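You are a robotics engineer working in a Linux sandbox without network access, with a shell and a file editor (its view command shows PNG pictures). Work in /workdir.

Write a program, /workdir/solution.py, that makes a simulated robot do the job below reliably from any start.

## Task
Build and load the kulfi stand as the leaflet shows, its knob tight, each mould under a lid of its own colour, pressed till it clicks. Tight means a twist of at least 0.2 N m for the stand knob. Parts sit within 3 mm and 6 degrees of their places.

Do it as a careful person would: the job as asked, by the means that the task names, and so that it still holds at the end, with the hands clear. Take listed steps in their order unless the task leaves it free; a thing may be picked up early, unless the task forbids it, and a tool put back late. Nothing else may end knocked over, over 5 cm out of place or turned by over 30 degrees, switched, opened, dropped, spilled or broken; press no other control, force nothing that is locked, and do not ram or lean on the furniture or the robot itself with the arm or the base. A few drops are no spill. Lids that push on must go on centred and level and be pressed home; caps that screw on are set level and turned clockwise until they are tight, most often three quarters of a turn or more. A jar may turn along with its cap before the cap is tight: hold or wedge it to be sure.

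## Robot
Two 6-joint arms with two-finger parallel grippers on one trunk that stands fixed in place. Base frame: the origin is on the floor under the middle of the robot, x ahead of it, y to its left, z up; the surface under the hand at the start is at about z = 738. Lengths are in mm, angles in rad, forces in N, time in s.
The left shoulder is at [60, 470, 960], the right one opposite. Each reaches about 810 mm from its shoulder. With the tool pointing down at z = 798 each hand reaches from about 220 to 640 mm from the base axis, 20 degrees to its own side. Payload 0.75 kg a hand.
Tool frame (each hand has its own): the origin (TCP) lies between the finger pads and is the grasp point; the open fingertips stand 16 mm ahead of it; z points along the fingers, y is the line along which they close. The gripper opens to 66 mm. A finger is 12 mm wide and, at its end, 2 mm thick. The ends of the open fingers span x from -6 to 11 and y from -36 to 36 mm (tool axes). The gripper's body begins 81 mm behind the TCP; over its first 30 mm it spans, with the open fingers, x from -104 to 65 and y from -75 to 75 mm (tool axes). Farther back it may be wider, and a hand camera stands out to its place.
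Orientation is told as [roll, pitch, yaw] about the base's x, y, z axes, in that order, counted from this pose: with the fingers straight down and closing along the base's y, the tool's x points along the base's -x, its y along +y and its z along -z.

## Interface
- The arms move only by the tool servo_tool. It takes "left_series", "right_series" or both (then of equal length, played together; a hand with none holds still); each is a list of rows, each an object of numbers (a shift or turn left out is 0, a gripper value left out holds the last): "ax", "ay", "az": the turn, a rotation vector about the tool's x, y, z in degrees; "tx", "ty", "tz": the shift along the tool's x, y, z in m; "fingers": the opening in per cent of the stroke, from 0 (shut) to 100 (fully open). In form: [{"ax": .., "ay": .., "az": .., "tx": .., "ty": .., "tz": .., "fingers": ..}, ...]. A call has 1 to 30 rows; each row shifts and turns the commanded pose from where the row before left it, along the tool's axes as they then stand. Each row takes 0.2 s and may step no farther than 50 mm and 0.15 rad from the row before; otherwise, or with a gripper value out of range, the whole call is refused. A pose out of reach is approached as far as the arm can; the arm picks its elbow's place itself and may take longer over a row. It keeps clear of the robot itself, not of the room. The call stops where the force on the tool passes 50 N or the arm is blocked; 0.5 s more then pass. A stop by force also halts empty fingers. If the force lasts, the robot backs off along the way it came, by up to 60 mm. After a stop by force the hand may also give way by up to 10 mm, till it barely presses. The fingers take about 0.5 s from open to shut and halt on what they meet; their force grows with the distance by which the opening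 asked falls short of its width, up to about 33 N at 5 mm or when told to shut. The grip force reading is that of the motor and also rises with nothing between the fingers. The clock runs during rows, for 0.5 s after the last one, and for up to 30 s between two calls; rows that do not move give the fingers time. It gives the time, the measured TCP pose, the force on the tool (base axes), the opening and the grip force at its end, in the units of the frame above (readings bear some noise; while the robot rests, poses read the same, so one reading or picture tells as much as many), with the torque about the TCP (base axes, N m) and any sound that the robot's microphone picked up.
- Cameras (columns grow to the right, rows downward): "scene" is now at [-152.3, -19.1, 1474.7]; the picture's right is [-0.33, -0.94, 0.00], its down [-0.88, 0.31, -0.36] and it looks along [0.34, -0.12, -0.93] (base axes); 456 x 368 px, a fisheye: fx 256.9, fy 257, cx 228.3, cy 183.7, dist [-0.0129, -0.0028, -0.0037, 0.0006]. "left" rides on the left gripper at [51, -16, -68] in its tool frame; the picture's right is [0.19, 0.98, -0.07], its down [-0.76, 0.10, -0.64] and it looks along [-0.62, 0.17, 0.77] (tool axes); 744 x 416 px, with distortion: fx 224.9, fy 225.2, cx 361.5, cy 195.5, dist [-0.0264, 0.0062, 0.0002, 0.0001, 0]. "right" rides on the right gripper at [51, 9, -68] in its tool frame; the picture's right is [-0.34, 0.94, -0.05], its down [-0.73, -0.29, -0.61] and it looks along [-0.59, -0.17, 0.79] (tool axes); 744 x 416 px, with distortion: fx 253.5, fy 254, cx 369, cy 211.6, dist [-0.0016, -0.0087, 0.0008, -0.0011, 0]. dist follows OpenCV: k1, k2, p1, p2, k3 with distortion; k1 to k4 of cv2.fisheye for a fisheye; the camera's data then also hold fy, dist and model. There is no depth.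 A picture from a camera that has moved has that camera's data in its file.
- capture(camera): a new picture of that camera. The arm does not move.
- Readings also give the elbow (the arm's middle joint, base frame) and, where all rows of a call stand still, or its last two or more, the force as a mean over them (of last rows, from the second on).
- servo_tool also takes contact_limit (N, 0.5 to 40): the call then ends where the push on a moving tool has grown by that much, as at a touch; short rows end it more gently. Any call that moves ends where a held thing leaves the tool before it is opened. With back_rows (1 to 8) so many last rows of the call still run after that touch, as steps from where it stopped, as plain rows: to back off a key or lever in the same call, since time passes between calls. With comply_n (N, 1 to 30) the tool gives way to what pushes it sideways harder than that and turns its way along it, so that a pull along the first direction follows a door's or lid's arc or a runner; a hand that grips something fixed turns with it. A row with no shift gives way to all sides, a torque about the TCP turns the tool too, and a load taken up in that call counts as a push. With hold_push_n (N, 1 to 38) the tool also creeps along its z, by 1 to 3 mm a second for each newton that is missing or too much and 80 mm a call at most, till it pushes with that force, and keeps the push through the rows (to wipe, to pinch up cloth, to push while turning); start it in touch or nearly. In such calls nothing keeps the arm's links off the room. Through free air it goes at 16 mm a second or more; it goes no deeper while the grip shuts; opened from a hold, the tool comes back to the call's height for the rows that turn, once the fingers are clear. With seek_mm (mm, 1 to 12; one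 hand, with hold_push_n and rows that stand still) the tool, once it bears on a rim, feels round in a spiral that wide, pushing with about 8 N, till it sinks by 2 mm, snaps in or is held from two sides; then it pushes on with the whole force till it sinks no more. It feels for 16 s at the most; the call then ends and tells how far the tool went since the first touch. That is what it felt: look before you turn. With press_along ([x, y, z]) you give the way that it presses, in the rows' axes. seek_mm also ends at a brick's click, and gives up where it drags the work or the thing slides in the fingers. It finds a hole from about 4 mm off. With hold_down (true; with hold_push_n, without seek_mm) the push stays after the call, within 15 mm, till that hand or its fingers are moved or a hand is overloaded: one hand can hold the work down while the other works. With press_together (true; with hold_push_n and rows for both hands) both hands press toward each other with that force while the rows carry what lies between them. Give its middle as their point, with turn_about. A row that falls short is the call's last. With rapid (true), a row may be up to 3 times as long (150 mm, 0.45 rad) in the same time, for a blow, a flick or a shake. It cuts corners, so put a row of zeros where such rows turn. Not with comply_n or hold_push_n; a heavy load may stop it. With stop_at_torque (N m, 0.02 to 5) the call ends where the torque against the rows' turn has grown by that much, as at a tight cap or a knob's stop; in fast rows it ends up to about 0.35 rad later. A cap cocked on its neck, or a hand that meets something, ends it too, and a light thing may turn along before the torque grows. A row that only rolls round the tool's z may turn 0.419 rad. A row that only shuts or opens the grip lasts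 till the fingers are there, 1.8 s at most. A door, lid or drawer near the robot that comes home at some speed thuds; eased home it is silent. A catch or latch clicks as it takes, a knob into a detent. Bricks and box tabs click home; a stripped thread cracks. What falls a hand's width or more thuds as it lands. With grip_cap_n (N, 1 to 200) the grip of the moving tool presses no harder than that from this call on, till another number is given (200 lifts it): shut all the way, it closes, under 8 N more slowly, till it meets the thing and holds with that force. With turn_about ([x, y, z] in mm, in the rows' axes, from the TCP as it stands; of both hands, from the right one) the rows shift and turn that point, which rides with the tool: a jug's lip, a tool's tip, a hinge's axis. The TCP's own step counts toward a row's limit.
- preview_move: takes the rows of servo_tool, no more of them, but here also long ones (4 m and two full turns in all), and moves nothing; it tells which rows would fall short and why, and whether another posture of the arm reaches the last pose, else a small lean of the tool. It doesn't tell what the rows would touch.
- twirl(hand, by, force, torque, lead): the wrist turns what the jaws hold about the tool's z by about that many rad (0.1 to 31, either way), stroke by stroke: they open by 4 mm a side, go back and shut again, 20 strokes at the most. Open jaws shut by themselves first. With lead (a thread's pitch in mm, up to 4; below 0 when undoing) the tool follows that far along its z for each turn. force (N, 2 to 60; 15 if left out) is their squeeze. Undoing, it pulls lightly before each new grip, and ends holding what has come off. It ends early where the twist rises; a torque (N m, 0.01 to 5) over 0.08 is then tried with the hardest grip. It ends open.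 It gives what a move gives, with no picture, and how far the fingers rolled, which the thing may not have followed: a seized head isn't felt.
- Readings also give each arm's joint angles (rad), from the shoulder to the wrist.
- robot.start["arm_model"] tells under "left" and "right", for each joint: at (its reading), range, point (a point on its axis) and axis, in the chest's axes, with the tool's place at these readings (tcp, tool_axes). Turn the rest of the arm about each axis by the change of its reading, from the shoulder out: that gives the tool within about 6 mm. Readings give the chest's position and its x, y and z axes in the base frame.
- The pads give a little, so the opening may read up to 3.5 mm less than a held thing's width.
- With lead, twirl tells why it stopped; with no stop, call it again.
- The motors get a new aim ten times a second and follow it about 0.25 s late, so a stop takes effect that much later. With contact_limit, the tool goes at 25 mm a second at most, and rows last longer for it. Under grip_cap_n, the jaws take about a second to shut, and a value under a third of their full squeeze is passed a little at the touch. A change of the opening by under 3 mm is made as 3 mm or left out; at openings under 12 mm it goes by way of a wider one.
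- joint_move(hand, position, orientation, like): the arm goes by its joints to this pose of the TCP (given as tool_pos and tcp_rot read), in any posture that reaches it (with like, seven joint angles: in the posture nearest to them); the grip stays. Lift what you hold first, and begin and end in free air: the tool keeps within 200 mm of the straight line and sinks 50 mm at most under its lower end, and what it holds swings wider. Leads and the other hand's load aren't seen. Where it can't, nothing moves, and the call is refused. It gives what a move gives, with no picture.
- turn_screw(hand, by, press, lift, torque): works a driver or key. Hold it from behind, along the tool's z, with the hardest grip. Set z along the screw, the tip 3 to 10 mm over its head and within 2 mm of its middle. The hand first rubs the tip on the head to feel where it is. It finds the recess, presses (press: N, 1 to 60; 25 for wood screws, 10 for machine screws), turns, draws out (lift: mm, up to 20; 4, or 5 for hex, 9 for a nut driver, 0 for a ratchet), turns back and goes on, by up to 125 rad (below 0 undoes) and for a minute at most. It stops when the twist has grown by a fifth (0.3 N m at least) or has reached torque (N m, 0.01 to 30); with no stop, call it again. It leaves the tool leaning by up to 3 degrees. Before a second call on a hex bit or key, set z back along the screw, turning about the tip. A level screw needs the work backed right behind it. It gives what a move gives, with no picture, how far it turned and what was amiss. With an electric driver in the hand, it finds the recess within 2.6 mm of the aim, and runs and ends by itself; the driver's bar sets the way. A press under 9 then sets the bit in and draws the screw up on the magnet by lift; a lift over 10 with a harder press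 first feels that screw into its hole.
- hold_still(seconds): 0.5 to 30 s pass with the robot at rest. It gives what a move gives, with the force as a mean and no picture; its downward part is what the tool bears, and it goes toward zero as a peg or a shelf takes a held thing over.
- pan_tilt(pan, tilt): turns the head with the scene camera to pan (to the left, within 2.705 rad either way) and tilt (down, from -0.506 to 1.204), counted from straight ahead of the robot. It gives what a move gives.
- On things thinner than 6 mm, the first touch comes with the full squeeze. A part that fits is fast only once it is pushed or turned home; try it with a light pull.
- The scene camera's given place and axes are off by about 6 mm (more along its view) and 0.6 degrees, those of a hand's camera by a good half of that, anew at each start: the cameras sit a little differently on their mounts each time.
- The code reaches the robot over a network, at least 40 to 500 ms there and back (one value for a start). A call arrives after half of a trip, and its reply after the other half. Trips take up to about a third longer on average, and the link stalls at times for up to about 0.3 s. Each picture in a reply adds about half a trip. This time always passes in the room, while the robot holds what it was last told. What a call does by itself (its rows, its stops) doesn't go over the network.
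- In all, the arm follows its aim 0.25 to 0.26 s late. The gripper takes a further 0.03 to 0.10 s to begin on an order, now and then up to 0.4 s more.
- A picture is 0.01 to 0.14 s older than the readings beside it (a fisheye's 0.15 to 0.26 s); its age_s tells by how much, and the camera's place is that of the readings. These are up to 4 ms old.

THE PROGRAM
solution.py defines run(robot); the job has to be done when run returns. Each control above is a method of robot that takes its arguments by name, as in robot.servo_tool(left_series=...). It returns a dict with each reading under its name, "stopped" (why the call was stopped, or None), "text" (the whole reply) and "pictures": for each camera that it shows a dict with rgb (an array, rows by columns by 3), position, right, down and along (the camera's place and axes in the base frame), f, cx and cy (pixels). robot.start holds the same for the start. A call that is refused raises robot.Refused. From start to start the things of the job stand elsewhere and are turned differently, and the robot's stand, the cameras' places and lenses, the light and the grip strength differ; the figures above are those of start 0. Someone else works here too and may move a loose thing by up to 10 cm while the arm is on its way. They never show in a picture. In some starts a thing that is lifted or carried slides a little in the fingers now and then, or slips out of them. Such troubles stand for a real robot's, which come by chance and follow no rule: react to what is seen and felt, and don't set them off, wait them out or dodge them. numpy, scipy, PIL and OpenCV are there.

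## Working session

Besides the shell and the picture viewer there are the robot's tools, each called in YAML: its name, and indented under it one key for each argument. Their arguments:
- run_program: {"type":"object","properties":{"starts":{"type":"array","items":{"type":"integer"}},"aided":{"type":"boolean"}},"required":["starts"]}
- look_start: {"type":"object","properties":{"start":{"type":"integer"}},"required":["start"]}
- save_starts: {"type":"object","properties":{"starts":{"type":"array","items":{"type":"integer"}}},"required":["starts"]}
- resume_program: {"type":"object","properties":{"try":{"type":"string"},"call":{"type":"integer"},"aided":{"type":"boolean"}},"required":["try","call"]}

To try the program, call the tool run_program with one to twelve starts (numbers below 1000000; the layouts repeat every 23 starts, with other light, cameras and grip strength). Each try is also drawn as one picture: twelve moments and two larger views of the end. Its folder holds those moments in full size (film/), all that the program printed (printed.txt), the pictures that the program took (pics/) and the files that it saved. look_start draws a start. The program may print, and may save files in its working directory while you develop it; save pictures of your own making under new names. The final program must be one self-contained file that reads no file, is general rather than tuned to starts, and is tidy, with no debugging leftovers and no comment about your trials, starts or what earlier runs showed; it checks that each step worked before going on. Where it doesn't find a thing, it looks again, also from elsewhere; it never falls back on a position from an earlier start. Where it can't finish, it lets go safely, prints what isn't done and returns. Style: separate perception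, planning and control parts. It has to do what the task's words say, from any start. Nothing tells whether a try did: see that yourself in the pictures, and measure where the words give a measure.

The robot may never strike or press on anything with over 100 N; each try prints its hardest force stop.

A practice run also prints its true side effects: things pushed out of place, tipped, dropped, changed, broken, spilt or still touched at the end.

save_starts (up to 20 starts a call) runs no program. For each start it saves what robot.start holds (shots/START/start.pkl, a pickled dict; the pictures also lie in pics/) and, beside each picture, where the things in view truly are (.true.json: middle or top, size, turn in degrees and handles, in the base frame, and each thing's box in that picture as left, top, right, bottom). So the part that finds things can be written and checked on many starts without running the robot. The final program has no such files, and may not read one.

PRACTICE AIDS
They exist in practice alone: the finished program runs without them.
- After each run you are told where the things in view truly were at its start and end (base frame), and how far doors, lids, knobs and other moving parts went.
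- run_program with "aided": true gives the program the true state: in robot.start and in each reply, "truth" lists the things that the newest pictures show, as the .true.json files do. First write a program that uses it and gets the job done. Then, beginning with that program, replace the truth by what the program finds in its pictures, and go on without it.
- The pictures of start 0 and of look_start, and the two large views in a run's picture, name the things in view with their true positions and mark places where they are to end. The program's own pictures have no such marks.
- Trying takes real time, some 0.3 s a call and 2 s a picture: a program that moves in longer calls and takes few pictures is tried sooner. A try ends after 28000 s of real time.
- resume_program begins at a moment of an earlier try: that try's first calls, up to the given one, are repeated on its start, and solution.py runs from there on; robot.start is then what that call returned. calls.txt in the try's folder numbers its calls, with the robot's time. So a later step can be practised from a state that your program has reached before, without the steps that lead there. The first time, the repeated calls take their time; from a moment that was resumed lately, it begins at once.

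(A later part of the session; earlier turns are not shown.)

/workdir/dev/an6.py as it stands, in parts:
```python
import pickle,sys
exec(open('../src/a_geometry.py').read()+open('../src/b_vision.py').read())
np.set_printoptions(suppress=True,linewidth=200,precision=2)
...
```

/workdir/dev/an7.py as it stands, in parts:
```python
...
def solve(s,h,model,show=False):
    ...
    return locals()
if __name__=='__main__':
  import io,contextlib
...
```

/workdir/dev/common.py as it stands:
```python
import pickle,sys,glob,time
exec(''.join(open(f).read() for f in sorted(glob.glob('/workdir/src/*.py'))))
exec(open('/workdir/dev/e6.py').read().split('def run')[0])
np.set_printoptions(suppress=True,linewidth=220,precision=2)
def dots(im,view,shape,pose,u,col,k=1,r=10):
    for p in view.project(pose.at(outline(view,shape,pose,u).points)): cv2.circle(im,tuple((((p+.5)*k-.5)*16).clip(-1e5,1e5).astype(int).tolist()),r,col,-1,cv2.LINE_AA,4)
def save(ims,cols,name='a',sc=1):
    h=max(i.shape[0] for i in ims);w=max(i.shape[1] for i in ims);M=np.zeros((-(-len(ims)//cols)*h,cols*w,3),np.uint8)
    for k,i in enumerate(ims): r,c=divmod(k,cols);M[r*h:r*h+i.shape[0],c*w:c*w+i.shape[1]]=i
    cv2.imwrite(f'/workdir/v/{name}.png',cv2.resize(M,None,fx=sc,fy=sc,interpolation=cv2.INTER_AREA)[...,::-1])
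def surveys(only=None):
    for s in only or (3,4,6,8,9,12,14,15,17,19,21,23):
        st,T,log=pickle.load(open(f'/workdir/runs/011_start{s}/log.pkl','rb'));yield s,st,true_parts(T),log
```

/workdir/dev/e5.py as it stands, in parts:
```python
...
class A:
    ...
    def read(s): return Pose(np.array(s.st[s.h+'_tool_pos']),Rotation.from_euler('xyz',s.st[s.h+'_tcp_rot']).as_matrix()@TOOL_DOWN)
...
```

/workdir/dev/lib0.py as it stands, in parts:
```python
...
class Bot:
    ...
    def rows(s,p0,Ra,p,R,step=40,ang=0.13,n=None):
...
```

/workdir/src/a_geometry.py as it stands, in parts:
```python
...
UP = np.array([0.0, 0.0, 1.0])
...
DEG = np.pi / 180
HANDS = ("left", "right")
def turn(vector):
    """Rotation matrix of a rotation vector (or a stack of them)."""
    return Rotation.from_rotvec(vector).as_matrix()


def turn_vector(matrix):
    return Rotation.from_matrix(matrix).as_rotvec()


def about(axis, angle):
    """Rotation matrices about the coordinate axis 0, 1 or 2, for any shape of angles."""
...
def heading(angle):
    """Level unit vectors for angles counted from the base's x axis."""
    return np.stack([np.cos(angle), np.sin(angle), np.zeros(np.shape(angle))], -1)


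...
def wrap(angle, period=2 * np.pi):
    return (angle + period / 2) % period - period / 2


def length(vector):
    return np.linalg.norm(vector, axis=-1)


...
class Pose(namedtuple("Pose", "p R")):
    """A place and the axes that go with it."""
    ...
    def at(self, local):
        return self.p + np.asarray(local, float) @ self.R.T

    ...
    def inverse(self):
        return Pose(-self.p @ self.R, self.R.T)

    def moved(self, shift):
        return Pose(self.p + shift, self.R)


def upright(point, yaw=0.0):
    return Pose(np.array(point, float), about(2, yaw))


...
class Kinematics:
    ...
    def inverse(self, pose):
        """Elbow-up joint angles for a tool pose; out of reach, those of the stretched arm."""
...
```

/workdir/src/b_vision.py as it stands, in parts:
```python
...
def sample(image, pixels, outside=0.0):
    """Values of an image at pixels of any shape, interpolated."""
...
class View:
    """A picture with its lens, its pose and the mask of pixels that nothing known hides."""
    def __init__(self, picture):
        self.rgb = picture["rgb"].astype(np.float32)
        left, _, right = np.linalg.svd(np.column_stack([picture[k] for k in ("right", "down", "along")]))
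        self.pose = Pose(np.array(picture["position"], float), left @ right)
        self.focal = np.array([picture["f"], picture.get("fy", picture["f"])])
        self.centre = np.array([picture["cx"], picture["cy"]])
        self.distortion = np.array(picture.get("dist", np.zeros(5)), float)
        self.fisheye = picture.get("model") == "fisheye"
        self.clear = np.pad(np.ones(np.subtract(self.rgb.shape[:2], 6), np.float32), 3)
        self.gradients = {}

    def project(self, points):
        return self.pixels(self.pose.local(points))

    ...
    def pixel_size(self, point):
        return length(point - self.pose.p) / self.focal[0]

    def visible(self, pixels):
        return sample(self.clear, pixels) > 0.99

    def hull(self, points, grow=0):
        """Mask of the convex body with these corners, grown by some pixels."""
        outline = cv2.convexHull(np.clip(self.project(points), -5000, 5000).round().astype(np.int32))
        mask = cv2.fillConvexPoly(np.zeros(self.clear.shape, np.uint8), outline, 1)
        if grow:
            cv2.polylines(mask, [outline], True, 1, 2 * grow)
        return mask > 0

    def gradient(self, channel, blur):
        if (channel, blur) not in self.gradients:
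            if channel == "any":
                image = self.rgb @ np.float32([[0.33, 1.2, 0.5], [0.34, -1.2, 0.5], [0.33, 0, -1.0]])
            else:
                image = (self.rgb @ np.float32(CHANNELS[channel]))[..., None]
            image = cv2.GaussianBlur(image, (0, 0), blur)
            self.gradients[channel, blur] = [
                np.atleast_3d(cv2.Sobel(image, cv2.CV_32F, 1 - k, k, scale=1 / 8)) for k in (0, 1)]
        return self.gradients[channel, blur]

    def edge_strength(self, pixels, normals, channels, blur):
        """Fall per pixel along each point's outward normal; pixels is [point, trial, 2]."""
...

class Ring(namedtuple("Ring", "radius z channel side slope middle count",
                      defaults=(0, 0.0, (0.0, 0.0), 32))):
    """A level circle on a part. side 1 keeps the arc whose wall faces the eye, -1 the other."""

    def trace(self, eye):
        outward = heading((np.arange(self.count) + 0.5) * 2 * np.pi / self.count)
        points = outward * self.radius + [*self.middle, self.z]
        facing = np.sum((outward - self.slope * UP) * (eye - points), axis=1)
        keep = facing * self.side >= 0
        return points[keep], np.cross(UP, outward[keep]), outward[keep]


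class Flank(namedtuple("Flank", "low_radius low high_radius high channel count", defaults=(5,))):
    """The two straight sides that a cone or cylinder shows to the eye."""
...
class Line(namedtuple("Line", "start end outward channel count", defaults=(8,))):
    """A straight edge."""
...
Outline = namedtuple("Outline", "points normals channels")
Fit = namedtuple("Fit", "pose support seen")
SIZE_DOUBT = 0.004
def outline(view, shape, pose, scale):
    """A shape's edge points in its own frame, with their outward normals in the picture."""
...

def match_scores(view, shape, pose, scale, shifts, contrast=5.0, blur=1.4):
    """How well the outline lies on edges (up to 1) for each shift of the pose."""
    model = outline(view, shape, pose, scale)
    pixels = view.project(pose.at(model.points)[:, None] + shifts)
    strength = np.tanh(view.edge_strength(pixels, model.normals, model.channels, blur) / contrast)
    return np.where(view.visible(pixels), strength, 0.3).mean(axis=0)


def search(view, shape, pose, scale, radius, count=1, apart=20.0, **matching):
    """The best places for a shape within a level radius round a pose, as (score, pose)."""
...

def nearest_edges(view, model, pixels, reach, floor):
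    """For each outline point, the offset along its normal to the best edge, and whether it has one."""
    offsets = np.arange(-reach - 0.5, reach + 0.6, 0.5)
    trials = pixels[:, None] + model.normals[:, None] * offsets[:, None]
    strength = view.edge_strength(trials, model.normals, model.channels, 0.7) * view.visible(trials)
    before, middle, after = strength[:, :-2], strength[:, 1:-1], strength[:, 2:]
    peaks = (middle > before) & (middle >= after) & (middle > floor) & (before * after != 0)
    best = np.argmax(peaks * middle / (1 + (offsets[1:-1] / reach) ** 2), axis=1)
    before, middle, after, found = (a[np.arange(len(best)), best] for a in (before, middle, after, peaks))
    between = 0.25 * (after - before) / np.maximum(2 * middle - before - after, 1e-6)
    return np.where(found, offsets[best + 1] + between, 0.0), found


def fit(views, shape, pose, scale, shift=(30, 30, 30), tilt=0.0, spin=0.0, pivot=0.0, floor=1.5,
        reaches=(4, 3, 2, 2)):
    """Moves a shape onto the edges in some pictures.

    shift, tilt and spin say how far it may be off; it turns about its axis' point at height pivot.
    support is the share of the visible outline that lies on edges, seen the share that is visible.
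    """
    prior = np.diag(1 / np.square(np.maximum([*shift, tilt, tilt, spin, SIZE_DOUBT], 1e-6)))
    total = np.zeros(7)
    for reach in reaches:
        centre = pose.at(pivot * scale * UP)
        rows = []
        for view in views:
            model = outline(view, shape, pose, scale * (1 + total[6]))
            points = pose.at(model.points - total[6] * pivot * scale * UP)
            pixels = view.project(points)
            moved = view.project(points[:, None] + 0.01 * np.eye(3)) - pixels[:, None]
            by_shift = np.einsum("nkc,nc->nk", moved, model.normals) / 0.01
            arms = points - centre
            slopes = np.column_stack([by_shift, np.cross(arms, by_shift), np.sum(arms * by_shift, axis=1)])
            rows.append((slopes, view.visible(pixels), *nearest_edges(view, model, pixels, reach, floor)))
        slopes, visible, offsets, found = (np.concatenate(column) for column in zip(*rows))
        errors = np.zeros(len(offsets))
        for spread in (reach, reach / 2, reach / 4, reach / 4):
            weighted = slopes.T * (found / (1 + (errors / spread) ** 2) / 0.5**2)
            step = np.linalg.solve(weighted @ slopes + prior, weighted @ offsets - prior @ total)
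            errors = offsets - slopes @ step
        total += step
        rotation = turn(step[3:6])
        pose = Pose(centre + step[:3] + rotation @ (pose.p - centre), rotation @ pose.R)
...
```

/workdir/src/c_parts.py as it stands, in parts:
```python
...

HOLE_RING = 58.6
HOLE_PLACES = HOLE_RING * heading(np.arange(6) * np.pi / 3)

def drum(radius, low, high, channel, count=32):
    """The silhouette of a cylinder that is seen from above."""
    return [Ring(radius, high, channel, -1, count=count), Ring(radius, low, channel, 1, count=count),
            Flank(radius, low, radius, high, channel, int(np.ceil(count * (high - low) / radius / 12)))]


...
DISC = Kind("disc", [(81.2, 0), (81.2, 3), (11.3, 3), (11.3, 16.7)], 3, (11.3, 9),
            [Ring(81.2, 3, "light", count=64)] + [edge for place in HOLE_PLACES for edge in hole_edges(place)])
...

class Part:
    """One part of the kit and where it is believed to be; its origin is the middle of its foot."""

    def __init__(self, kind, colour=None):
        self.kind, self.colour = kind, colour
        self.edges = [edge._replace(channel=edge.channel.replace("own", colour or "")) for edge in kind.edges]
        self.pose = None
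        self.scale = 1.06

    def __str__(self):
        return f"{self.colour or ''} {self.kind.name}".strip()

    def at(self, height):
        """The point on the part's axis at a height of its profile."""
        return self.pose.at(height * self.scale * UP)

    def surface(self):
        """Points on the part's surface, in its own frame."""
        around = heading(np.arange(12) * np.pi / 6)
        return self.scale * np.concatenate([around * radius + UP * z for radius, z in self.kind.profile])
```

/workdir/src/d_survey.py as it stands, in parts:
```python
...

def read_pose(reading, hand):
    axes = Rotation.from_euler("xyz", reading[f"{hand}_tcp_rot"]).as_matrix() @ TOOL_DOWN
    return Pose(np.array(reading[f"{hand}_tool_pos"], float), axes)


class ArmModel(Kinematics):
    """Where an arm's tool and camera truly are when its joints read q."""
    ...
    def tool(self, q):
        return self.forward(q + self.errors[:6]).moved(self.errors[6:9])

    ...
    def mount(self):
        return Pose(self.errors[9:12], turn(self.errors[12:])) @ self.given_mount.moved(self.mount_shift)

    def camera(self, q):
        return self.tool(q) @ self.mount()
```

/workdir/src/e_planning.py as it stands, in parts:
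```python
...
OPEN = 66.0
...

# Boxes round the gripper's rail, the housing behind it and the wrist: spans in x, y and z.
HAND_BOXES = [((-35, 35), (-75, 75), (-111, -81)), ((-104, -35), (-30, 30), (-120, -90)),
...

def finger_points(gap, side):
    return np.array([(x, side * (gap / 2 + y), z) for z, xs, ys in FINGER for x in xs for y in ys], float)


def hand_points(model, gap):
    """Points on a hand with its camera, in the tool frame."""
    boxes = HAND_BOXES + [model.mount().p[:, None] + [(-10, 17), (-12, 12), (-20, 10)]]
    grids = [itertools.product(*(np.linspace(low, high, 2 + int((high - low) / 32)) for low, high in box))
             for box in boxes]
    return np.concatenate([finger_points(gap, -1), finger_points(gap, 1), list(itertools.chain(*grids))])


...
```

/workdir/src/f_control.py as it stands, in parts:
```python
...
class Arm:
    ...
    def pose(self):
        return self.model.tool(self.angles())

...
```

```bash
cd /workdir/dev && cat > t2.py <<'E'
from common import *
import collections
R=collections.defaultdict(list)
def hsv(c):
    c=np.float32(c).reshape(1,-1,3);return cv2.cvtColor(c,cv2.COLOR_RGB2HSV)[0]
for s,st,P,log in surveys():
    v=View(log[0][1]);z=P[0].pose.p[2]
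    d=[p for p in P if p.kind is DISC][0];g=search(v,d.edges,d.pose,d.scale,40,blur=.8)[0][1];off=g.p-d.pose.p
    G=np.array([(x,y,z) for x in range(240,700,10) for y in range(-400,550,10)])
    C=sample(v.rgb,v.project(G));tab=np.median(C[C.sum(1)>np.percentile(C.sum(1),45)],0)
    wh=np.median(sample(v.rgb,v.project(g.at(30*heading(np.arange(12)*.52)))),0)
    R['white/table'].append(wh/tab);R['table raw'].append(tab);R['white raw'].append(wh)
    for p in P:
        q=search(v,p.edges,p.pose.moved(off),p.scale,14,blur=.8)[0][1]
        L={'lid':[('',14*heading(np.arange(8)*.78)+UP*11)],'mould':[(' fill',8*heading(np.arange(8)*.78)+UP*91),(' wall',17*heading(np.linspace(2.6,3.7,5))+UP*72)],'base':[('',50*heading(np.arange(8)*.78)+UP*7)],'knob':[('',5*heading(np.arange(8)*.78)+UP*20)],'tube':[('',np.array([[-10,0,k] for k in(15,20,25)]))],'disc':[(' hole',HOLE_PLACES)]}[p.kind.name]
        for n,pts in L: R[str(p)+n].append(hsv(np.median(sample(v.rgb,v.project(q.at(pts*p.scale))),0)/wh)[0])
    R['table'].append(hsv(tab/wh)[0])
for k,r in sorted(R.items()): print('%-18s'%k,np.min(r,0),np.median(r,0),np.max(r,0))
E
python t2.py
```

```text
base               [151.64   0.08   0.55] [163.35   0.1    0.64] [176.     0.12   0.69]
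disc hole          [198.02   0.07   0.5 ] [206.94   0.12   0.54] [213.59   0.15   0.56]
green lid          [113.38   0.29   0.43] [124.28   0.37   0.5 ] [130.09   0.43   0.6 ]
green mould fill   [77.33  0.21  0.72] [83.44  0.25  0.82] [91.44  0.28  1.04]
green mould wall   [53.51  0.1   0.34] [108.42   0.29   0.45] [123.02   0.47   1.02]
knob               [194.36   0.06   0.23] [204.43   0.09   0.26] [209.9    0.16   0.31]
pink lid           [329.52   0.37   0.66] [339.91   0.4    0.71] [344.26   0.44   0.97]
pink mould fill    [336.06   0.15   0.79] [342.21   0.21   0.91] [352.35   0.24   1.11]
pink mould wall    [3.   0.05 0.45] [338.2    0.27   0.62] [358.63   0.46   0.92]
table              [24.79  0.06  0.77] [42.91  0.08  0.82] [69.46  0.14  1.08]
table raw          [146.07 146.97 118.8 ] [164.9  164.98 144.82] [194.12 192.   181.79]
tube               [41.02  0.01  0.56] [84.4   0.03  0.79] [220.07   0.08   0.98]
white raw          [140.87 150.51 141.1 ] [200.53 200.56 193.32] [228.24 225.73 217.75]
white/table        [0.93 0.94 1.04] [1.21 1.25 1.31] [1.33 1.32 1.45]
yellow lid         [40.65  0.59  0.66] [45.36  0.66  0.8 ] [48.15  0.77  1.  ]
yellow mould fill  [39.46  0.41  0.79] [44.12  0.47  0.88] [48.22  0.55  1.08]
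yellow mould wall  [39.26  0.21  0.26] [42.84  0.54  0.71] [71.14  0.73  1.02]
```

```bash
cd /workdir && python - <<'E'
s=open('src/b_vision.py').read()
s=s.replace('''        self.gradients = {}
''','''        self.masks = {}
        self.gradients = {}
''')
s=s.replace('''            if channel == "any":
                image = self.rgb @''','''            if channel in self.masks:
                image = self.masks[channel].astype(np.float32) * 20
            elif channel == "any":
                image = self.rgb @''')
s=s.replace('''class Ring(namedtuple("Ring", "radius z channel side slope middle count",
                      defaults=(0, 0.0, (0.0, 0.0), 32))):
    """A level circle on a part. side 1 keeps the arc whose wall faces the eye, -1 the other."""
''','''class Ring(namedtuple("Ring", "radius z channel side slope middle count", defaults=(0, 0.0, (0.0, 0.0), 32))):
    """A circle round a part's axis. Seen from above, side 1 keeps its near arc and -1 its far arc."""
''').replace("keep = facing * self.side >= 0","keep = facing * self.side * (eye[2] - self.z) >= 0")
i=s.index('def match_scores');j=s.index('def nearest_edges')
s=s[:i]+'''def match_scores(view, shape, pose, scale, shifts, blur=1.4, hidden=0.3):
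    """How well the outline lies on edges (up to 1) for each shift of the pose."""
    model = outline(view, shape, pose, scale)
    pixels = view.project(pose.at(model.points)[:, None] + shifts)
    strength = np.tanh(view.edge_strength(pixels, model.normals, model.channels, blur) * blur / 7)
    return np.where(view.visible(pixels), strength, hidden).mean(axis=0)


def level_grid(radius, step):
    ticks = step * np.arange(-int(radius / step), int(radius / step) + 1)
    grid = np.stack(np.meshgrid(ticks, ticks, 0.0), -1).reshape(-1, 3)
    return grid[length(grid) <= radius]


def search(view, shape, axes, scale, places, count=1, **matching):
    """The places, among the given ones, where a shape matches best, as (score, pose)."""
    scores = np.zeros(len(places))
    cells = np.round((places[:, :2] - places[:, :2].mean(axis=0)) / (0.2 * length(places.mean(axis=0) - view.pose.p)))
    for cell in np.unique(cells, axis=0):
        inside = (cells == cell).all(axis=1)
        middle = places[inside].mean(axis=0)
        scores[inside] = match_scores(view, shape, Pose(middle, axes), scale, places[inside] - middle, **matching)
    found = []
    for _ in range(count):
        best = scores.argmax()
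        found.append(Match(scores[best], Pose(places[best], axes)))
        scores[length(places - places[best]) < 30] = -1
    return found


def best_first(matches):
    return sorted(matches, key=lambda match: -match.score)


'''+s[j:]
s=s.replace('Fit = namedtuple','Match = namedtuple("Match", "score pose")\nFit = namedtuple')
open('src/b_vision.py','w').write(s)
s=open('src/c_parts.py').read()
i=s.index('def drum');j=s.index('class Part')
s=s[:i]+'''def cone(low_radius, low, high_radius, high, channel, count=32):
    """The silhouette of a cone or cylinder."""
    slope = (high_radius - low_radius) / (high - low)
    return [Ring(high_radius, high, channel, -1, slope, count=count),
            Ring(low_radius, low, channel, 1, slope, count=count),
            Flank(low_radius, low, high_radius, high, channel, 1 + int(count * (high - low) / high_radius / 9))]


def hole_edges(middle, channel="dark"):
    return [Ring(15.7, z, channel, side, middle=middle[:2], count=20) for z, side in ((3, 1), (0, -1))]


# profile: (radius, height) from the foot up; body: the cone that shows from afar; focus: height of
# the edges that place it best; grip: (radius, height) where the pads take it; edges: what shows from
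# near by, with "own" for the part's colour.
Kind = namedtuple("Kind", "name profile body focus grip edges")
BASE = Kind("base", [(80.7, 0), (80.7, 7), (3.7, 7), (3.7, 79)], (80.7, 0, 80.7, 7), 7, (3.7, 58),
            cone(80.7, 0, 80.7, 7, "any", 64) + [Flank(3.7, 12, 3.7, 76, "any", 8)])
TUBE = Kind("tube", [(10.3, 0), (10.3, 42)], (10.3, 0, 10.3, 42), 42, (10.3, 30),
            cone(10.3, 0, 10.3, 42, "any", 24) + [Ring(4, 42, "dark", count=24)])
DISC = Kind("disc", [(81.2, 0), (81.2, 3), (11.3, 3), (11.3, 16.7)], None, 3, (11.3, 9),
            [Ring(81.2, 3, "light", count=64)] + [edge for place in HOLE_PLACES for edge in hole_edges(place)])
KNOB = Kind("knob", [(8.5, 0), (8.5, 10), (13.2, 10), (13.2, 24.5)], (12, 6, 13, 24.5), 18, (12.8, 15),
            cone(12.8, 10, 12.8, 24.5, "dark"))
MOULD = Kind("mould", [(9, 0), (12.5, 30), (16, 60), (20, 92)], (12.5, 30, 19.5, 92), 91, (18.5, 80),
             [Ring(18, 90.7, "own fill"), Flank(13, 35, 19, 86, "own", 8)])
LID = Kind("lid", [(22.7, 0), (22.7, 11), (6.3, 11), (6.3, 20)], (22.7, 0, 22.7, 11), 5, (6.3, 15),
           cone(22.7, 0, 22.7, 10.5, "own"))


'''+s[j:]+'''def table_places(height, step):
    """A grid over the part of the table on which things may stand."""
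    return np.stack(np.meshgrid(np.arange(240, 730, step), np.arange(-470, 590, step), height), -1).reshape(-1, 3)


def ramp(value, low, high):
    return np.clip((value - low) / (high - low), 0, 1)


def paint_masks(view, table):
    """Adds to a view of the whole table, as channels, which pixels may belong to which part."""
    shades = sample(view.rgb, view.project(table_places(table, 10.0)))
    table_colour = np.median(shades[shades.sum(axis=1) > np.median(shades.sum(axis=1))], axis=0)
    balanced = view.rgb / table_colour * np.float32(TABLE_TINT)
    hue, saturation, value = np.moveaxis(cv2.cvtColor(balanced, cv2.COLOR_RGB2HSV), -1, 0)
    for colour, (middle, spread, least) in HUES.items():
        view.masks[colour + " paint"] = (ramp(abs(wrap(hue - middle, 360)), spread + 10, spread)
                                         * ramp(saturation, 0.7 * least, 1.3 * least) * ramp(value, 0.15, 0.3))
    surroundings = cv2.medianBlur(view.rgb.astype(np.uint8), 15)
    view.masks["tube"] = ramp(length((view.rgb - surroundings) / table_colour), 0.07, 0.22)
    view.masks["base"] = ramp(length(view.rgb / table_colour - 1), 0.1, 0.3)
    view.masks["knob"] = ramp(value, 0.52, 0.36) * ramp(saturation, 0.5, 0.3)


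def spot(view, part, table, count=1):
    """The likeliest places of a part in a view of the whole table."""
    places = table_places(table + 5, 4.0)
    if part.kind is DISC:
        return best_first(match for yaw in np.arange(5) * 12 * DEG
                          for match in search(view, part.edges, about(2, yaw), part.scale, places, blur=0.9))[:1]
    shape = cone(*part.kind.body, part.colour + " paint" if part.colour else part.kind.name, 24)
    return search(view, shape, np.eye(3), part.scale, places, count, blur=1.2, hidden=0.1)


def blank_out(view, part, grow=1):
    view.clear[view.hull(part.pose.at(part.surface()), grow)] = 0


'''
s=s.replace("HOLE_RING = 58.6",'''TABLE_TINT = (1.0, 0.97, 0.92)

# Hue in degrees, how far it spreads, and the least saturation.
HUES = {"yellow": (44, 14, 0.32), "pink": (338, 22, 0.14), "green": (104, 32, 0.18)}

HOLE_RING = 58.6''')
open('src/c_parts.py','w').write(s)
E
cat > dev/t1.py <<'E'
from common import *
import collections
R=collections.defaultdict(list);t0=time.time();ims=[]
for s,st,P,log in surveys():
    v=View(log[0][1]);paint_masks(v,740)
    m=v.masks;im=sum(m[k][...,None]*np.array(c) for k,c in (('yellow paint',(255,255,0)),('pink paint',(255,0,128)),('green paint',(0,255,0)),('knob',(0,0,255)),('base',(40,40,40)),('tube',(70,70,70)))).clip(0,255).astype(np.uint8);ims.append(im[80:250,80:360])
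    for k in (DISC,MOULD,LID,BASE,KNOB,TUBE):
      found=[]
      for c in (COLOURS if k in (MOULD,LID) else [None]):
        p=Part(k,c);same=[a for a in P if str(a)==str(p)]
        C=spot(v,p,740,4)
        for g in C[:len(same)]: a=Part(k,c);a.pose=g.pose;found.append(a)
        c=[(sc,min(length((g.p-a.pose.p)[:2]) for a in same)) for sc,g in C]
        good=[sc for sc,d in c if d<45][:len(same)];bad=[sc for sc,d in c if d>=45]+[sc for sc,d in c if d<45][len(same):]
        R[str(p)].append((min(good) if len(good)==len(same) else 0,max(bad+[0]),c[0][1]))
      for a in found: blank_out(v,a)
print(time.time()-t0)
for k,r in R.items(): r=np.array(r);print('  %-13s'%k,'good min %.2f med %.2f bad max %.2f'%(r[:,0].min(),np.median(r[:,0]),r[:,1].max()),'margins',np.sort(r[:,0]-r[:,1])[:4],'err %.0f'%r[:,2].max())
save(ims,4,sc=1.5)
E
cd dev && python t1.py
```

```text
40.136555671691895
  disc          good min 0.64 med 0.88 bad max 0.00 margins [0.64 0.75 0.81 0.81] err 31
  yellow mould  good min 0.58 med 0.67 bad max 0.55 margins [0.12 0.14 0.19 0.21] err 29
  pink mould    good min 0.39 med 0.53 bad max 0.47 margins [-0.06 -0.03 -0.01  0.01] err 204
  green mould   good min 0.48 med 0.59 bad max 0.44 margins [0.09 0.12 0.13 0.14] err 27
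  yellow lid    good min 0.62 med 0.70 bad max 0.24 margins [0.41 0.45 0.45 0.49] err 22
  pink lid      good min 0.16 med 0.66 bad max 0.45 margins [-0.28 -0.    0.04  0.43] err 28
  green lid     good min 0.50 med 0.68 bad max 0.21 margins [0.37 0.41 0.43 0.47] err 24
  base          good min 0.33 med 0.55 bad max 0.32 margins [0.05 0.06 0.18 0.21] err 28
  knob          good min 0.57 med 0.67 bad max 0.49 margins [0.2  0.26 0.3  0.39] err 27
  tube          good min 0.00 med 0.43 bad max 0.50 margins [-0.48 -0.46 -0.06 -0.06] err 741
```

View /workdir/v/a.png

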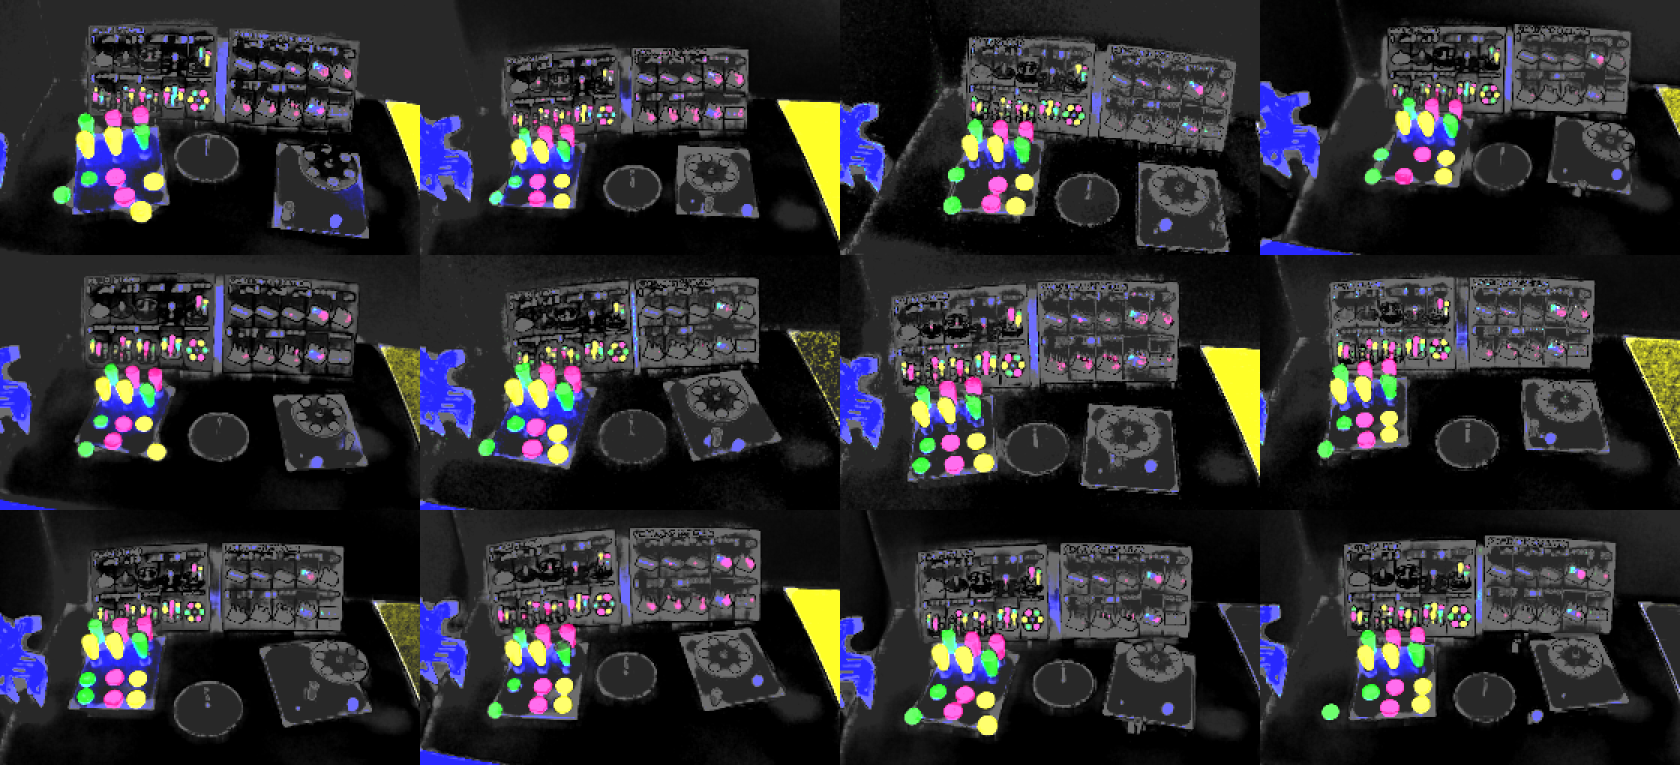

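```bash
cd /workdir && python - <<'E'
s=open('src/c_parts.py').read()
s=s.replace('''    surroundings = cv2.medianBlur(view.rgb.astype(np.uint8), 15)
    view.masks["tube"] = ramp(length((view.rgb - surroundings) / table_colour), 0.07, 0.22)
''','''    view.masks["tube"] = 2 * value
''').replace('''ramp(length(view.rgb / table_colour - 1), 0.1, 0.3)''','''ramp(length(view.rgb / table_colour - 1), 0.1, 0.45)''')
i=s.index('def spot')
s=s[:i]+'''def spot(view, part, table, count=1):
    """The likeliest places of a part in a view of the whole table."""
    places = table_places(table + 5, 4.0)
    if part.kind is DISC:
        return best_first(match for yaw in np.arange(5) * 12 * DEG
                          for match in search(view, part.edges, about(2, yaw), part.scale, places, blur=0.9))[:1]
    shape = cone(*part.kind.body, part.colour + " paint" if part.colour else part.kind.name, 24)
    return search(view, shape, np.eye(3), part.scale, places, count, blur=1.2, hidden=0.45 * (part.kind is MOULD))


def blank_out(view, part, grow=1):
    view.clear[view.hull(part.pose.at(part.surface()), grow)] = 0


def spot_kit(view, table):
    """All parts, roughly placed. Each one that is found is blanked out before the next is sought."""
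    disc = Part(DISC)
    pose = spot(view, disc, table)[0].pose
    scale = max(np.arange(0.92, 1.2, 0.02), key=lambda scale: search(
        view, disc.edges, pose.R, scale, pose.p + level_grid(8, 2), blur=0.9)[0].score)
    parts = []
    for kind in (DISC, MOULD, LID, BASE, KNOB, TUBE):
        for colour in COLOURS if kind in (MOULD, LID) else [None]:
            for match in spot(view, Part(kind, colour, scale), table, 2 if colour else 1):
                parts.append(Part(kind, colour, scale, match.pose))
                blank_out(view, parts[-1])
    return parts


'''
s=s.replace('''colour=None):
        self.kind, self.colour = kind, colour
''','''colour=None, scale=1.06, pose=None):
        self.kind, self.colour, self.scale, self.pose = kind, colour, scale, pose
''').replace('''        self.pose = None
        self.scale = 1.06
''','')
open('src/c_parts.py','w').write(s)
s=open('dev/t1.py').read()
s=s.replace("p=Part(k,c);same","p=Part(k,c,P[0].scale);same").replace("a=Part(k,c);a.pose=g.pose;found.append(a)","blank_out(v,Part(k,c,p.scale,g.pose))")
open('dev/t1.py','w').write(s)
E
cd dev && python t1.py
```

```text
40.509267807006836
  disc          good min 0.82 med 0.94 bad max 0.00 margins [0.82 0.83 0.84 0.89] err 32
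  yellow mould  good min 0.66 med 0.67 bad max 0.51 margins [0.17 0.19 0.19 0.21] err 27
  pink mould    good min 0.00 med 0.53 bad max 0.47 margins [-0.45 -0.45 -0.45 -0.45] err 29
  green mould   good min 0.48 med 0.59 bad max 0.45 margins [0.03 0.06 0.12 0.13] err 28
  yellow lid    good min 0.65 med 0.71 bad max 0.18 margins [0.47 0.51 0.52 0.53] err 24
  pink lid      good min 0.11 med 0.68 bad max 0.62 margins [-0.05  0.02  0.1   0.25] err 28
  green lid     good min 0.49 med 0.67 bad max 0.17 margins [0.39 0.5  0.51 0.51] err 24
  base          good min 0.55 med 0.61 bad max 0.29 margins [0.29 0.32 0.35 0.37] err 19
  knob          good min 0.61 med 0.67 bad max 0.49 margins [0.21 0.25 0.37 0.4 ] err 23
  tube          good min 0.00 med 0.43 bad max 0.41 margins [-0.26 -0.22 -0.07  0.01] err 501
```

```bash
cd /workdir && python - <<'E'
s=open('src/c_parts.py').read()
s=s.replace('''        view.masks[colour + " paint"] = (ramp(abs(wrap(hue - middle, 360)), spread + 10, spread)
                                         * ramp(saturation, 0.7 * least, 1.3 * least) * ramp(value, 0.15, 0.3))
''','''        paint = ramp(abs(wrap(hue - middle, 360)), spread + 10, spread) * ramp(saturation / least, 0.7, 1.3)
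        view.masks[colour + " paint"] = paint
        view.masks[colour + " pale"] = paint * ramp(balanced.min(axis=2) / paleness, 0.65, 1.0)
''').replace("(middle, spread, least) in","(middle, spread, least, paleness) in")
s=s.replace('''# Hue in degrees, how far it spreads, and the least saturation.
HUES = {"yellow": (44, 14, 0.32), "pink": (338, 22, 0.14), "green": (104, 32, 0.18)}''','''# Hue in degrees, how far it spreads, the least saturation, and the share of white in a mould's filling.
HUES = {"yellow": (44, 14, 0.32, 0.55), "pink": (338, 22, 0.14, 0.87), "green": (104, 32, 0.18, 0.73)}''')
s=s.replace('''    return search(view, shape, np.eye(3), part.scale, places, count, blur=1.2, hidden=0.45 * (part.kind is MOULD))''','''    if part.kind is MOULD:
        shape.append(Ring(18, 91, part.colour + " pale", count=40))
    return search(view, shape, np.eye(3), part.scale, places, count, blur=1.2, hidden=0.1)''')
open('src/c_parts.py','w').write(s)
E
cd dev && python t1.py
```

```text
42.95381999015808
  disc          good min 0.82 med 0.94 bad max 0.00 margins [0.82 0.83 0.84 0.89] err 32
  yellow mould  good min 0.54 med 0.66 bad max 0.30 margins [0.3  0.35 0.35 0.37] err 32
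  pink mould    good min 0.45 med 0.54 bad max 0.26 margins [0.22 0.25 0.25 0.29] err 33
  green mould   good min 0.27 med 0.36 bad max 0.22 margins [0.08 0.1  0.13 0.15] err 35
  yellow lid    good min 0.65 med 0.71 bad max 0.20 margins [0.45 0.48 0.48 0.5 ] err 24
  pink lid      good min 0.63 med 0.68 bad max 0.20 margins [0.47 0.48 0.48 0.49] err 28
  green lid     good min 0.49 med 0.68 bad max 0.21 margins [0.37 0.46 0.47 0.5 ] err 24
  base          good min 0.55 med 0.61 bad max 0.32 margins [0.27 0.27 0.32 0.33] err 19
  knob          good min 0.62 med 0.67 bad max 0.49 margins [0.21 0.25 0.36 0.37] err 23
  tube          good min 0.00 med 0.43 bad max 0.41 margins [-0.26 -0.23 -0.07  0.01] err 501
```

```bash
cd /workdir && sed -i 's/"green": (104, 32, 0.18, 0.73)/"green": (102, 32, 0.16, 0.62)/' src/c_parts.py && python - <<'E'
s=open('src/e_planning.py').read()
i=s.index('OPEN = ');j=s.index('# Boxes round')
fing=s[i:j];s=s[:i]+s[j:]
i=s.index('def finger_points');j=s.index('def hand_points')
fp=s[i:j];s=s[:i]+s[j:]
open('src/e_planning.py','w').write(s)
s=open('src/d_survey.py').read()
s=s.replace('def read_pose',fing+'\n'+fp+'''def finger_edges(gap):
    edges = []
    for side in (-1, 1):
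        for ends, outward in (([(-2.3, 0.2, 14), (-19.9, 4.95, -36)], (-1, -side, 0)),
                              ([(0, 0, 16.3), (5, 0, 16.3)], (0, -side, 1)),
                              ([(8.7, 3.2, 14), (14.9, 15.6, -16)], (1, 0, 0))):
            edges.append(Line(*np.add(ends, [0, gap / 2, 0]) * [1, side, 1], outward, "dark"))
    return edges


def read_pose''')
s+='''class HeadModel:
    """Where the scene camera truly is."""

    DOUBTS = np.repeat([7.0, 0.01], 3)

    def __init__(self):
        self.errors = np.zeros(len(self.DOUBTS))

    def camera(self, given):
        return Pose(given.p + self.errors[:3], turn(self.errors[3:]) @ given.R)

    def view(self, picture):
        view = View(picture)
        view.model, view.state = self, view.pose
        view.pose = self.camera(view.state)
        return view


Sighting = namedtuple("Sighting", "view part points normals pixels")


def in_view(view, part, farthest=480.0):
    local = view.pose.local(part.at(part.kind.focus))
    return length(local) < farthest and local[2] > 0 and np.all(abs(view.pixels(local) / view.centre - 1) < 1.1)


def align(view, parts):
    """Shifts and turns a view's pose till the parts in it match best as a group."""
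    shifts = level_grid(75, 3.5)
    turned = [Pose(view.pose.p, about(2, yaw) @ view.pose.R) for yaw in np.array([-5, -2.5, 0, 2.5, 5]) * DEG]
    matches = []
    for view.pose in turned:
        scores = sum(match_scores(view, part.edges, part.pose, part.scale, shifts, blur=2.5, hidden=0.2)
                     * {"disc": 5, "base": 2}.get(part.kind.name, 1) for part in parts)
        matches.append(Match(scores.max(), view.pose.moved(-shifts[scores.argmax()])))
    view.pose = best_first(matches)[0].pose


def sight(view, parts, radius):
    """The edges of those parts that show clearly within a radius of where they should be."""
    for part in parts:
        step = view.pixel_size(part.pose.p)
        guess = search(view, part.edges, part.pose.R, part.scale, part.pose.p + level_grid(radius, step))[0].pose
        found = fit([view], part.edges, guess, part.scale, (8, 8, 8), 0.1 if part.kind is LID else 0.03,
                    0.1 * (part.kind is DISC), part.kind.focus, reaches=(3 + 4 / max(step, 1), 4, 3, 2))
        if found.support > 0.6 and found.seen > 0.5:
            model = outline(view, part.edges, found.pose, part.scale)
            pixels = view.project(found.pose.at(model.points))
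            offsets, good = nearest_edges(view, model, pixels, 1.5, 1.5)
            yield Sighting(view, part, model.points[good] / part.scale, model.normals[good],
                           (pixels + model.normals * offsets[:, None])[good])


def camera_slopes(view):
    """Shift and turn of a view's camera by each error of its model."""
    model, errors = view.model, view.model.errors
    columns = []
    for model.errors in errors + 1e-6 * np.eye(len(errors)):
        pose = model.camera(view.state)
        columns.append(np.concatenate([pose.p - view.pose.p, turn_vector(pose.R @ view.pose.R.T)]) / 1e-6)
    model.errors = errors
    return np.transpose(columns)


def adjust(sightings, models, parts, rounds=4):
    """Bundle adjustment of the models' errors, the parts' poses and their common scale."""
    sizes = [len(model.errors) for model in models] + [7] * len(parts)
    index = dict(zip(models + parts, np.split(np.arange(sum(sizes)), np.cumsum(sizes)[:-1])))
    heights = [index[part][2] for part in parts]
    together = (np.eye(len(parts)) - 1 / len(parts)) / 4.0**2
    for spread in np.geomspace(20, 0.7, rounds):
        doubts = [model.DOUBTS for model in models] + [
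            [30, 30, 30, *[part.kind.wobble] * 2, 0.1 if part.kind is DISC else 1e-6, part.kind.size_doubt]
            for part in parts]
        values = [model.errors for model in models] + [
            [0, 0, 0, *np.cross(UP, part.pose.R[:, 2]), 0] for part in parts]
        weights = 1 / np.concatenate(doubts + [[0.03]]) ** 2
        system, pull = np.diag(weights), -weights * np.concatenate(values + [[0]])
        system[np.ix_(heights, heights)] += together
        pull[heights] -= together @ [part.pose.p[2] for part in parts]
        for view, group in itertools.groupby(sightings, key=lambda sighting: sighting.view):
            view.pose = view.model.camera(view.state)
            by_errors = camera_slopes(view)
            for _, part, local, normals, pixels in group:
                points = part.pose.at(local * part.scale)
                offsets = np.sum((pixels - view.project(points)) * normals, axis=1)
                by_part = edge_slopes(view, points, normals, part.at(part.kind.focus))
                by_camera = -edge_slopes(view, points, normals, view.pose.p)[:, :6] @ by_errors
                slopes = np.hstack([by_camera, by_part, by_part[:, 6:]])
                weighted = slopes.T / (1 + (offsets / spread) ** 2) / (2.0 if view.fisheye else 1.0) ** 2
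                columns = np.concatenate([index[view.model], index[part], [-1]])
                system[np.ix_(columns, columns)] += weighted @ slopes
                pull[columns] += weighted @ offsets
        step = np.linalg.solve(system, pull)
        for model in models:
            model.errors = model.errors + step[index[model]]
        for part in parts:
            focus = part.at(part.kind.focus) + step[index[part][:3]]
            axes = turn(step[index[part][3:6]]) @ part.pose.R
            part.scale *= 1 + step[-1]
            part.pose = Pose(focus - axes[:, 2] * part.kind.focus * part.scale, axes)


def calibrate(scene, views, parts):
    """Refines parts and models from the survey's pictures; returns the sightings that it rests on."""
    models = list(dict.fromkeys(view.model for view in [scene] + views))
    overview = list(sight(scene, parts, 0))
    for rough in (True, False, False):
        sightings = list(overview)
        for view in views:
            view.pose = view.model.camera(view.state)
            shown = [part for part in parts if in_view(view, part)]
            if rough and shown:
                align(view, shown)
            sightings += sight(view, shown, 12 if rough else 6)
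            if rough:
                adjust(sightings, models, parts)
        adjust(sightings, models, parts)
    return sightings


'''
s=s.replace('''        return self.tool(q) @ self.mount()

''','''        return self.tool(q) @ self.mount()

    def view(self, picture, gap):
        """A picture of this hand's camera, in its true pose and with the fingers blanked out."""
        view = View(picture)
        view.model, view.state = self, self.inverse(view.pose @ self.given_mount.inverse())
        view.pose = self.mount()
        for side in (-1, 1):
            view.clear[view.hull(finger_points(gap, side), 2)] = 0
        view.pose = self.camera(view.state)
        return view

    def find_mount(self, pictures, read_poses):
        """Places the camera on the hand by where the open fingers show in its pictures."""
        views = [View(picture) for picture in pictures]
        mounts = [pose.inverse() @ view.pose for pose, view in zip(read_poses, views)]
        self.given_mount = Pose(np.median([mount.p for mount in mounts], axis=0),
                                Rotation.from_matrix([mount.R for mount in mounts]).mean().as_matrix())
        for view in views:
            view.pose = self.given_mount
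        edges, origin = finger_edges(OPEN), upright(np.zeros(3))
        shifts = np.concatenate([level_grid(15, 1.0) + z * UP for z in range(-16, 17, 2)])
        best = sum(match_scores(view, edges, origin, 1, shifts, blur=3) for view in views).argmax()
        self.mount_shift = -fit(views, edges, origin.moved(shifts[best]), 1, floor=4, reaches=(8, 5, 3, 2)).pose.p

''')
open('src/d_survey.py','w').write(s)
s=open('src/b_vision.py').read()
s=s.replace('''            moved = view.project(points[:, None] + 0.01 * np.eye(3)) - pixels[:, None]
            by_shift = np.einsum("nkc,nc->nk", moved, model.normals) / 0.01
            arms = points - centre
            slopes = np.column_stack([by_shift, np.cross(arms, by_shift), np.sum(arms * by_shift, axis=1)])
            rows.append((slopes, view.visible(pixels), *nearest_edges(view, model, pixels, reach, floor)))
''','''            rows.append((edge_slopes(view, points, model.normals, centre), view.visible(pixels),
                         *nearest_edges(view, model, pixels, reach, floor)))
''').replace('def fit(','''def edge_slopes(view, points, normals, centre):
    """How far edge points move along their normals as their body shifts, turns or grows about a centre."""
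    moved = view.project(points[:, None] + 0.01 * np.eye(3)) - view.project(points)[:, None]
    by_shift = np.einsum("nkc,nc->nk", moved, normals) / 0.01
    arms = points - centre
    return np.column_stack([by_shift, np.cross(arms, by_shift), np.sum(arms * by_shift, axis=1)])


def fit(''').replace('''        self.masks = {}
''','''        self.model = self.state = None      # what carries the camera, and how that stood
        self.masks = {}
''')
open('src/b_vision.py','w').write(s)
s=open('src/c_parts.py').read()
s=s.replace('"name profile body focus grip edges")','"name profile body focus grip edges wobble size_doubt")')
s=s.replace('76, "any", 8)])','76, "any", 8)], 0.001, 0.005)').replace('"dark", count=24)])','"dark", count=24)], 0.005, 0.02)').replace('hole_edges(place)])','hole_edges(place)], 0.002, 0.001)').replace('24.5, "dark"))','24.5, "dark"), 0.005, 0.02)').replace('"own", 8)])','"own", 8)], 0.01, 0.02)').replace('10.5, "own"))','10.5, "own"), 0.2, 0.02)')
open('src/c_parts.py','w').write(s)
E
cat > dev/t3.py <<'E'
from common import *
def do_survey(st,log):
    head=HeadModel();M={h:ArmModel(st,h) for h in HANDS}
    v=head.view(log[0][1]);paint_masks(v,740);parts=[p for p in spot_kit(v,740) if p.kind is not TUBE]
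    for h in HANDS: M[h].find_mount([p for c,p,r in log if c==h],[read_pose(r,h) for c,p,r in log if c==h])
    views=[M[c].view(p,66) for c,p,r in log[2:]+log[1:2]]
    sc=head.view(log[0][1]);S=calibrate(sc,views,parts)
    return head,M,parts,sc,views,S
def truth_errors(parts,P):
    A=np.array([p.at(p.kind.focus) for p in parts]);T=[min((a for a in P if str(a)==str(p)),key=lambda a:length(a.pose.p-p.pose.p)) for p in parts]
    B=np.array([a.at(a.kind.focus) for a in T]);ok=np.array([a.tilt==0 for a in T])
    r=Rotation.align_vectors(B[ok]-B[ok].mean(0),A[ok]-A[ok].mean(0))[0]
    X=Pose(B[ok].mean(0)-r.apply(A[ok].mean(0)),r.as_matrix())
    return X,(X.at(A)-B)*ok[:,None],T
if __name__=='__main__':
  for s,st,P,log in surveys([int(a) for a in sys.argv[1:]]):
    t0=time.time();head,M,parts,sc,views,S=do_survey(st,log)
    X,E,T=truth_errors(parts,P)
    res={}
    for g in S: res.setdefault(g.view,[]).extend(np.sum((g.pixels-g.view.project(g.part.pose.at(g.points*g.part.scale)))*g.normals,1))
    print(s,'%.0fs u %.3f/%.3f'%(time.time()-t0,parts[0].scale,P[0].scale),'tilt',turn_vector(X.R)[:2]*1e3,'err',abs(E).max(0),'n',*[sum(g.view is v for g in S) for v in [sc]+views],'res %.2f'%max(np.median(np.abs(r)) for r in res.values()),'lidtilt %.0f'%max(abs(np.arccos(p.pose.R[2,2])/DEG-t.tilt) for p,t in zip(parts,T)))
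    if len(sys.argv)==2:
        ims=[]
        for v in views:
            im=(v.rgb*(.6+.4*v.clear[...,None])+40*(1-v.clear[...,None])).astype(np.uint8)
            for p in parts:
                if in_view(v,p): dots(im,v,p.edges,p.pose,p.scale,(0,255,255) if any(g.view is v and g.part is p for g in S) else (255,0,0),r=16)
            ims.append(im)
        save(ims,4,sc=.6)
        for p,e in zip(parts,E): print(p,e)
        for h in HANDS: print(M[h].errors/np.repeat([.001,.001,1,1,.001],3),M[h].mount_shift)
E
cd dev && python t3.py 3
```

```text
3 15s u 1.076/1.076 tilt [ 3.81 -2.11] err [0.97 0.78 4.05] n 14 9 10 8 7 8 8 6 3 1 1 2 1 2 2 6 5 2 res 0.83 lidtilt 3
disc [-0.23 -0.12  0.49]
yellow mould [ 0.38  0.59 -0.62]
yellow mould [ 0.97  0.32 -0.93]
pink mould [-0.32  0.65 -0.28]
pink mould [ 0.59  0.05 -0.8 ]
green mould [ 0.86  0.44 -0.69]
green mould [ 0.4   0.08 -0.13]
yellow lid [-0.32 -0.09 -0.26]
yellow lid [0. 0. 0.]
pink lid [-0.79 -0.24  0.14]
pink lid [-0.79 -0.46  0.16]
green lid [-0.32 -0.12  1.44]
green lid [-0.33 -0.11 -0.11]
base [-0.06 -0.22  4.05]
knob [-0.04 -0.78 -2.46]
[ 0.06 -2.6  10.37  2.78 16.3  -2.47  2.87  2.14 -0.67  0.36 -0.43  0.02 -5.18 -4.97 -0.07] [-1.39 -0.55 -3.07]
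[-9.35 -7.16 13.07 30.37  8.67 -1.69  2.95  0.63 -0.5   0.07  0.2   0.   -2.21 -5.37 -0.06] [ 1.39  0.13 -2.69]
```

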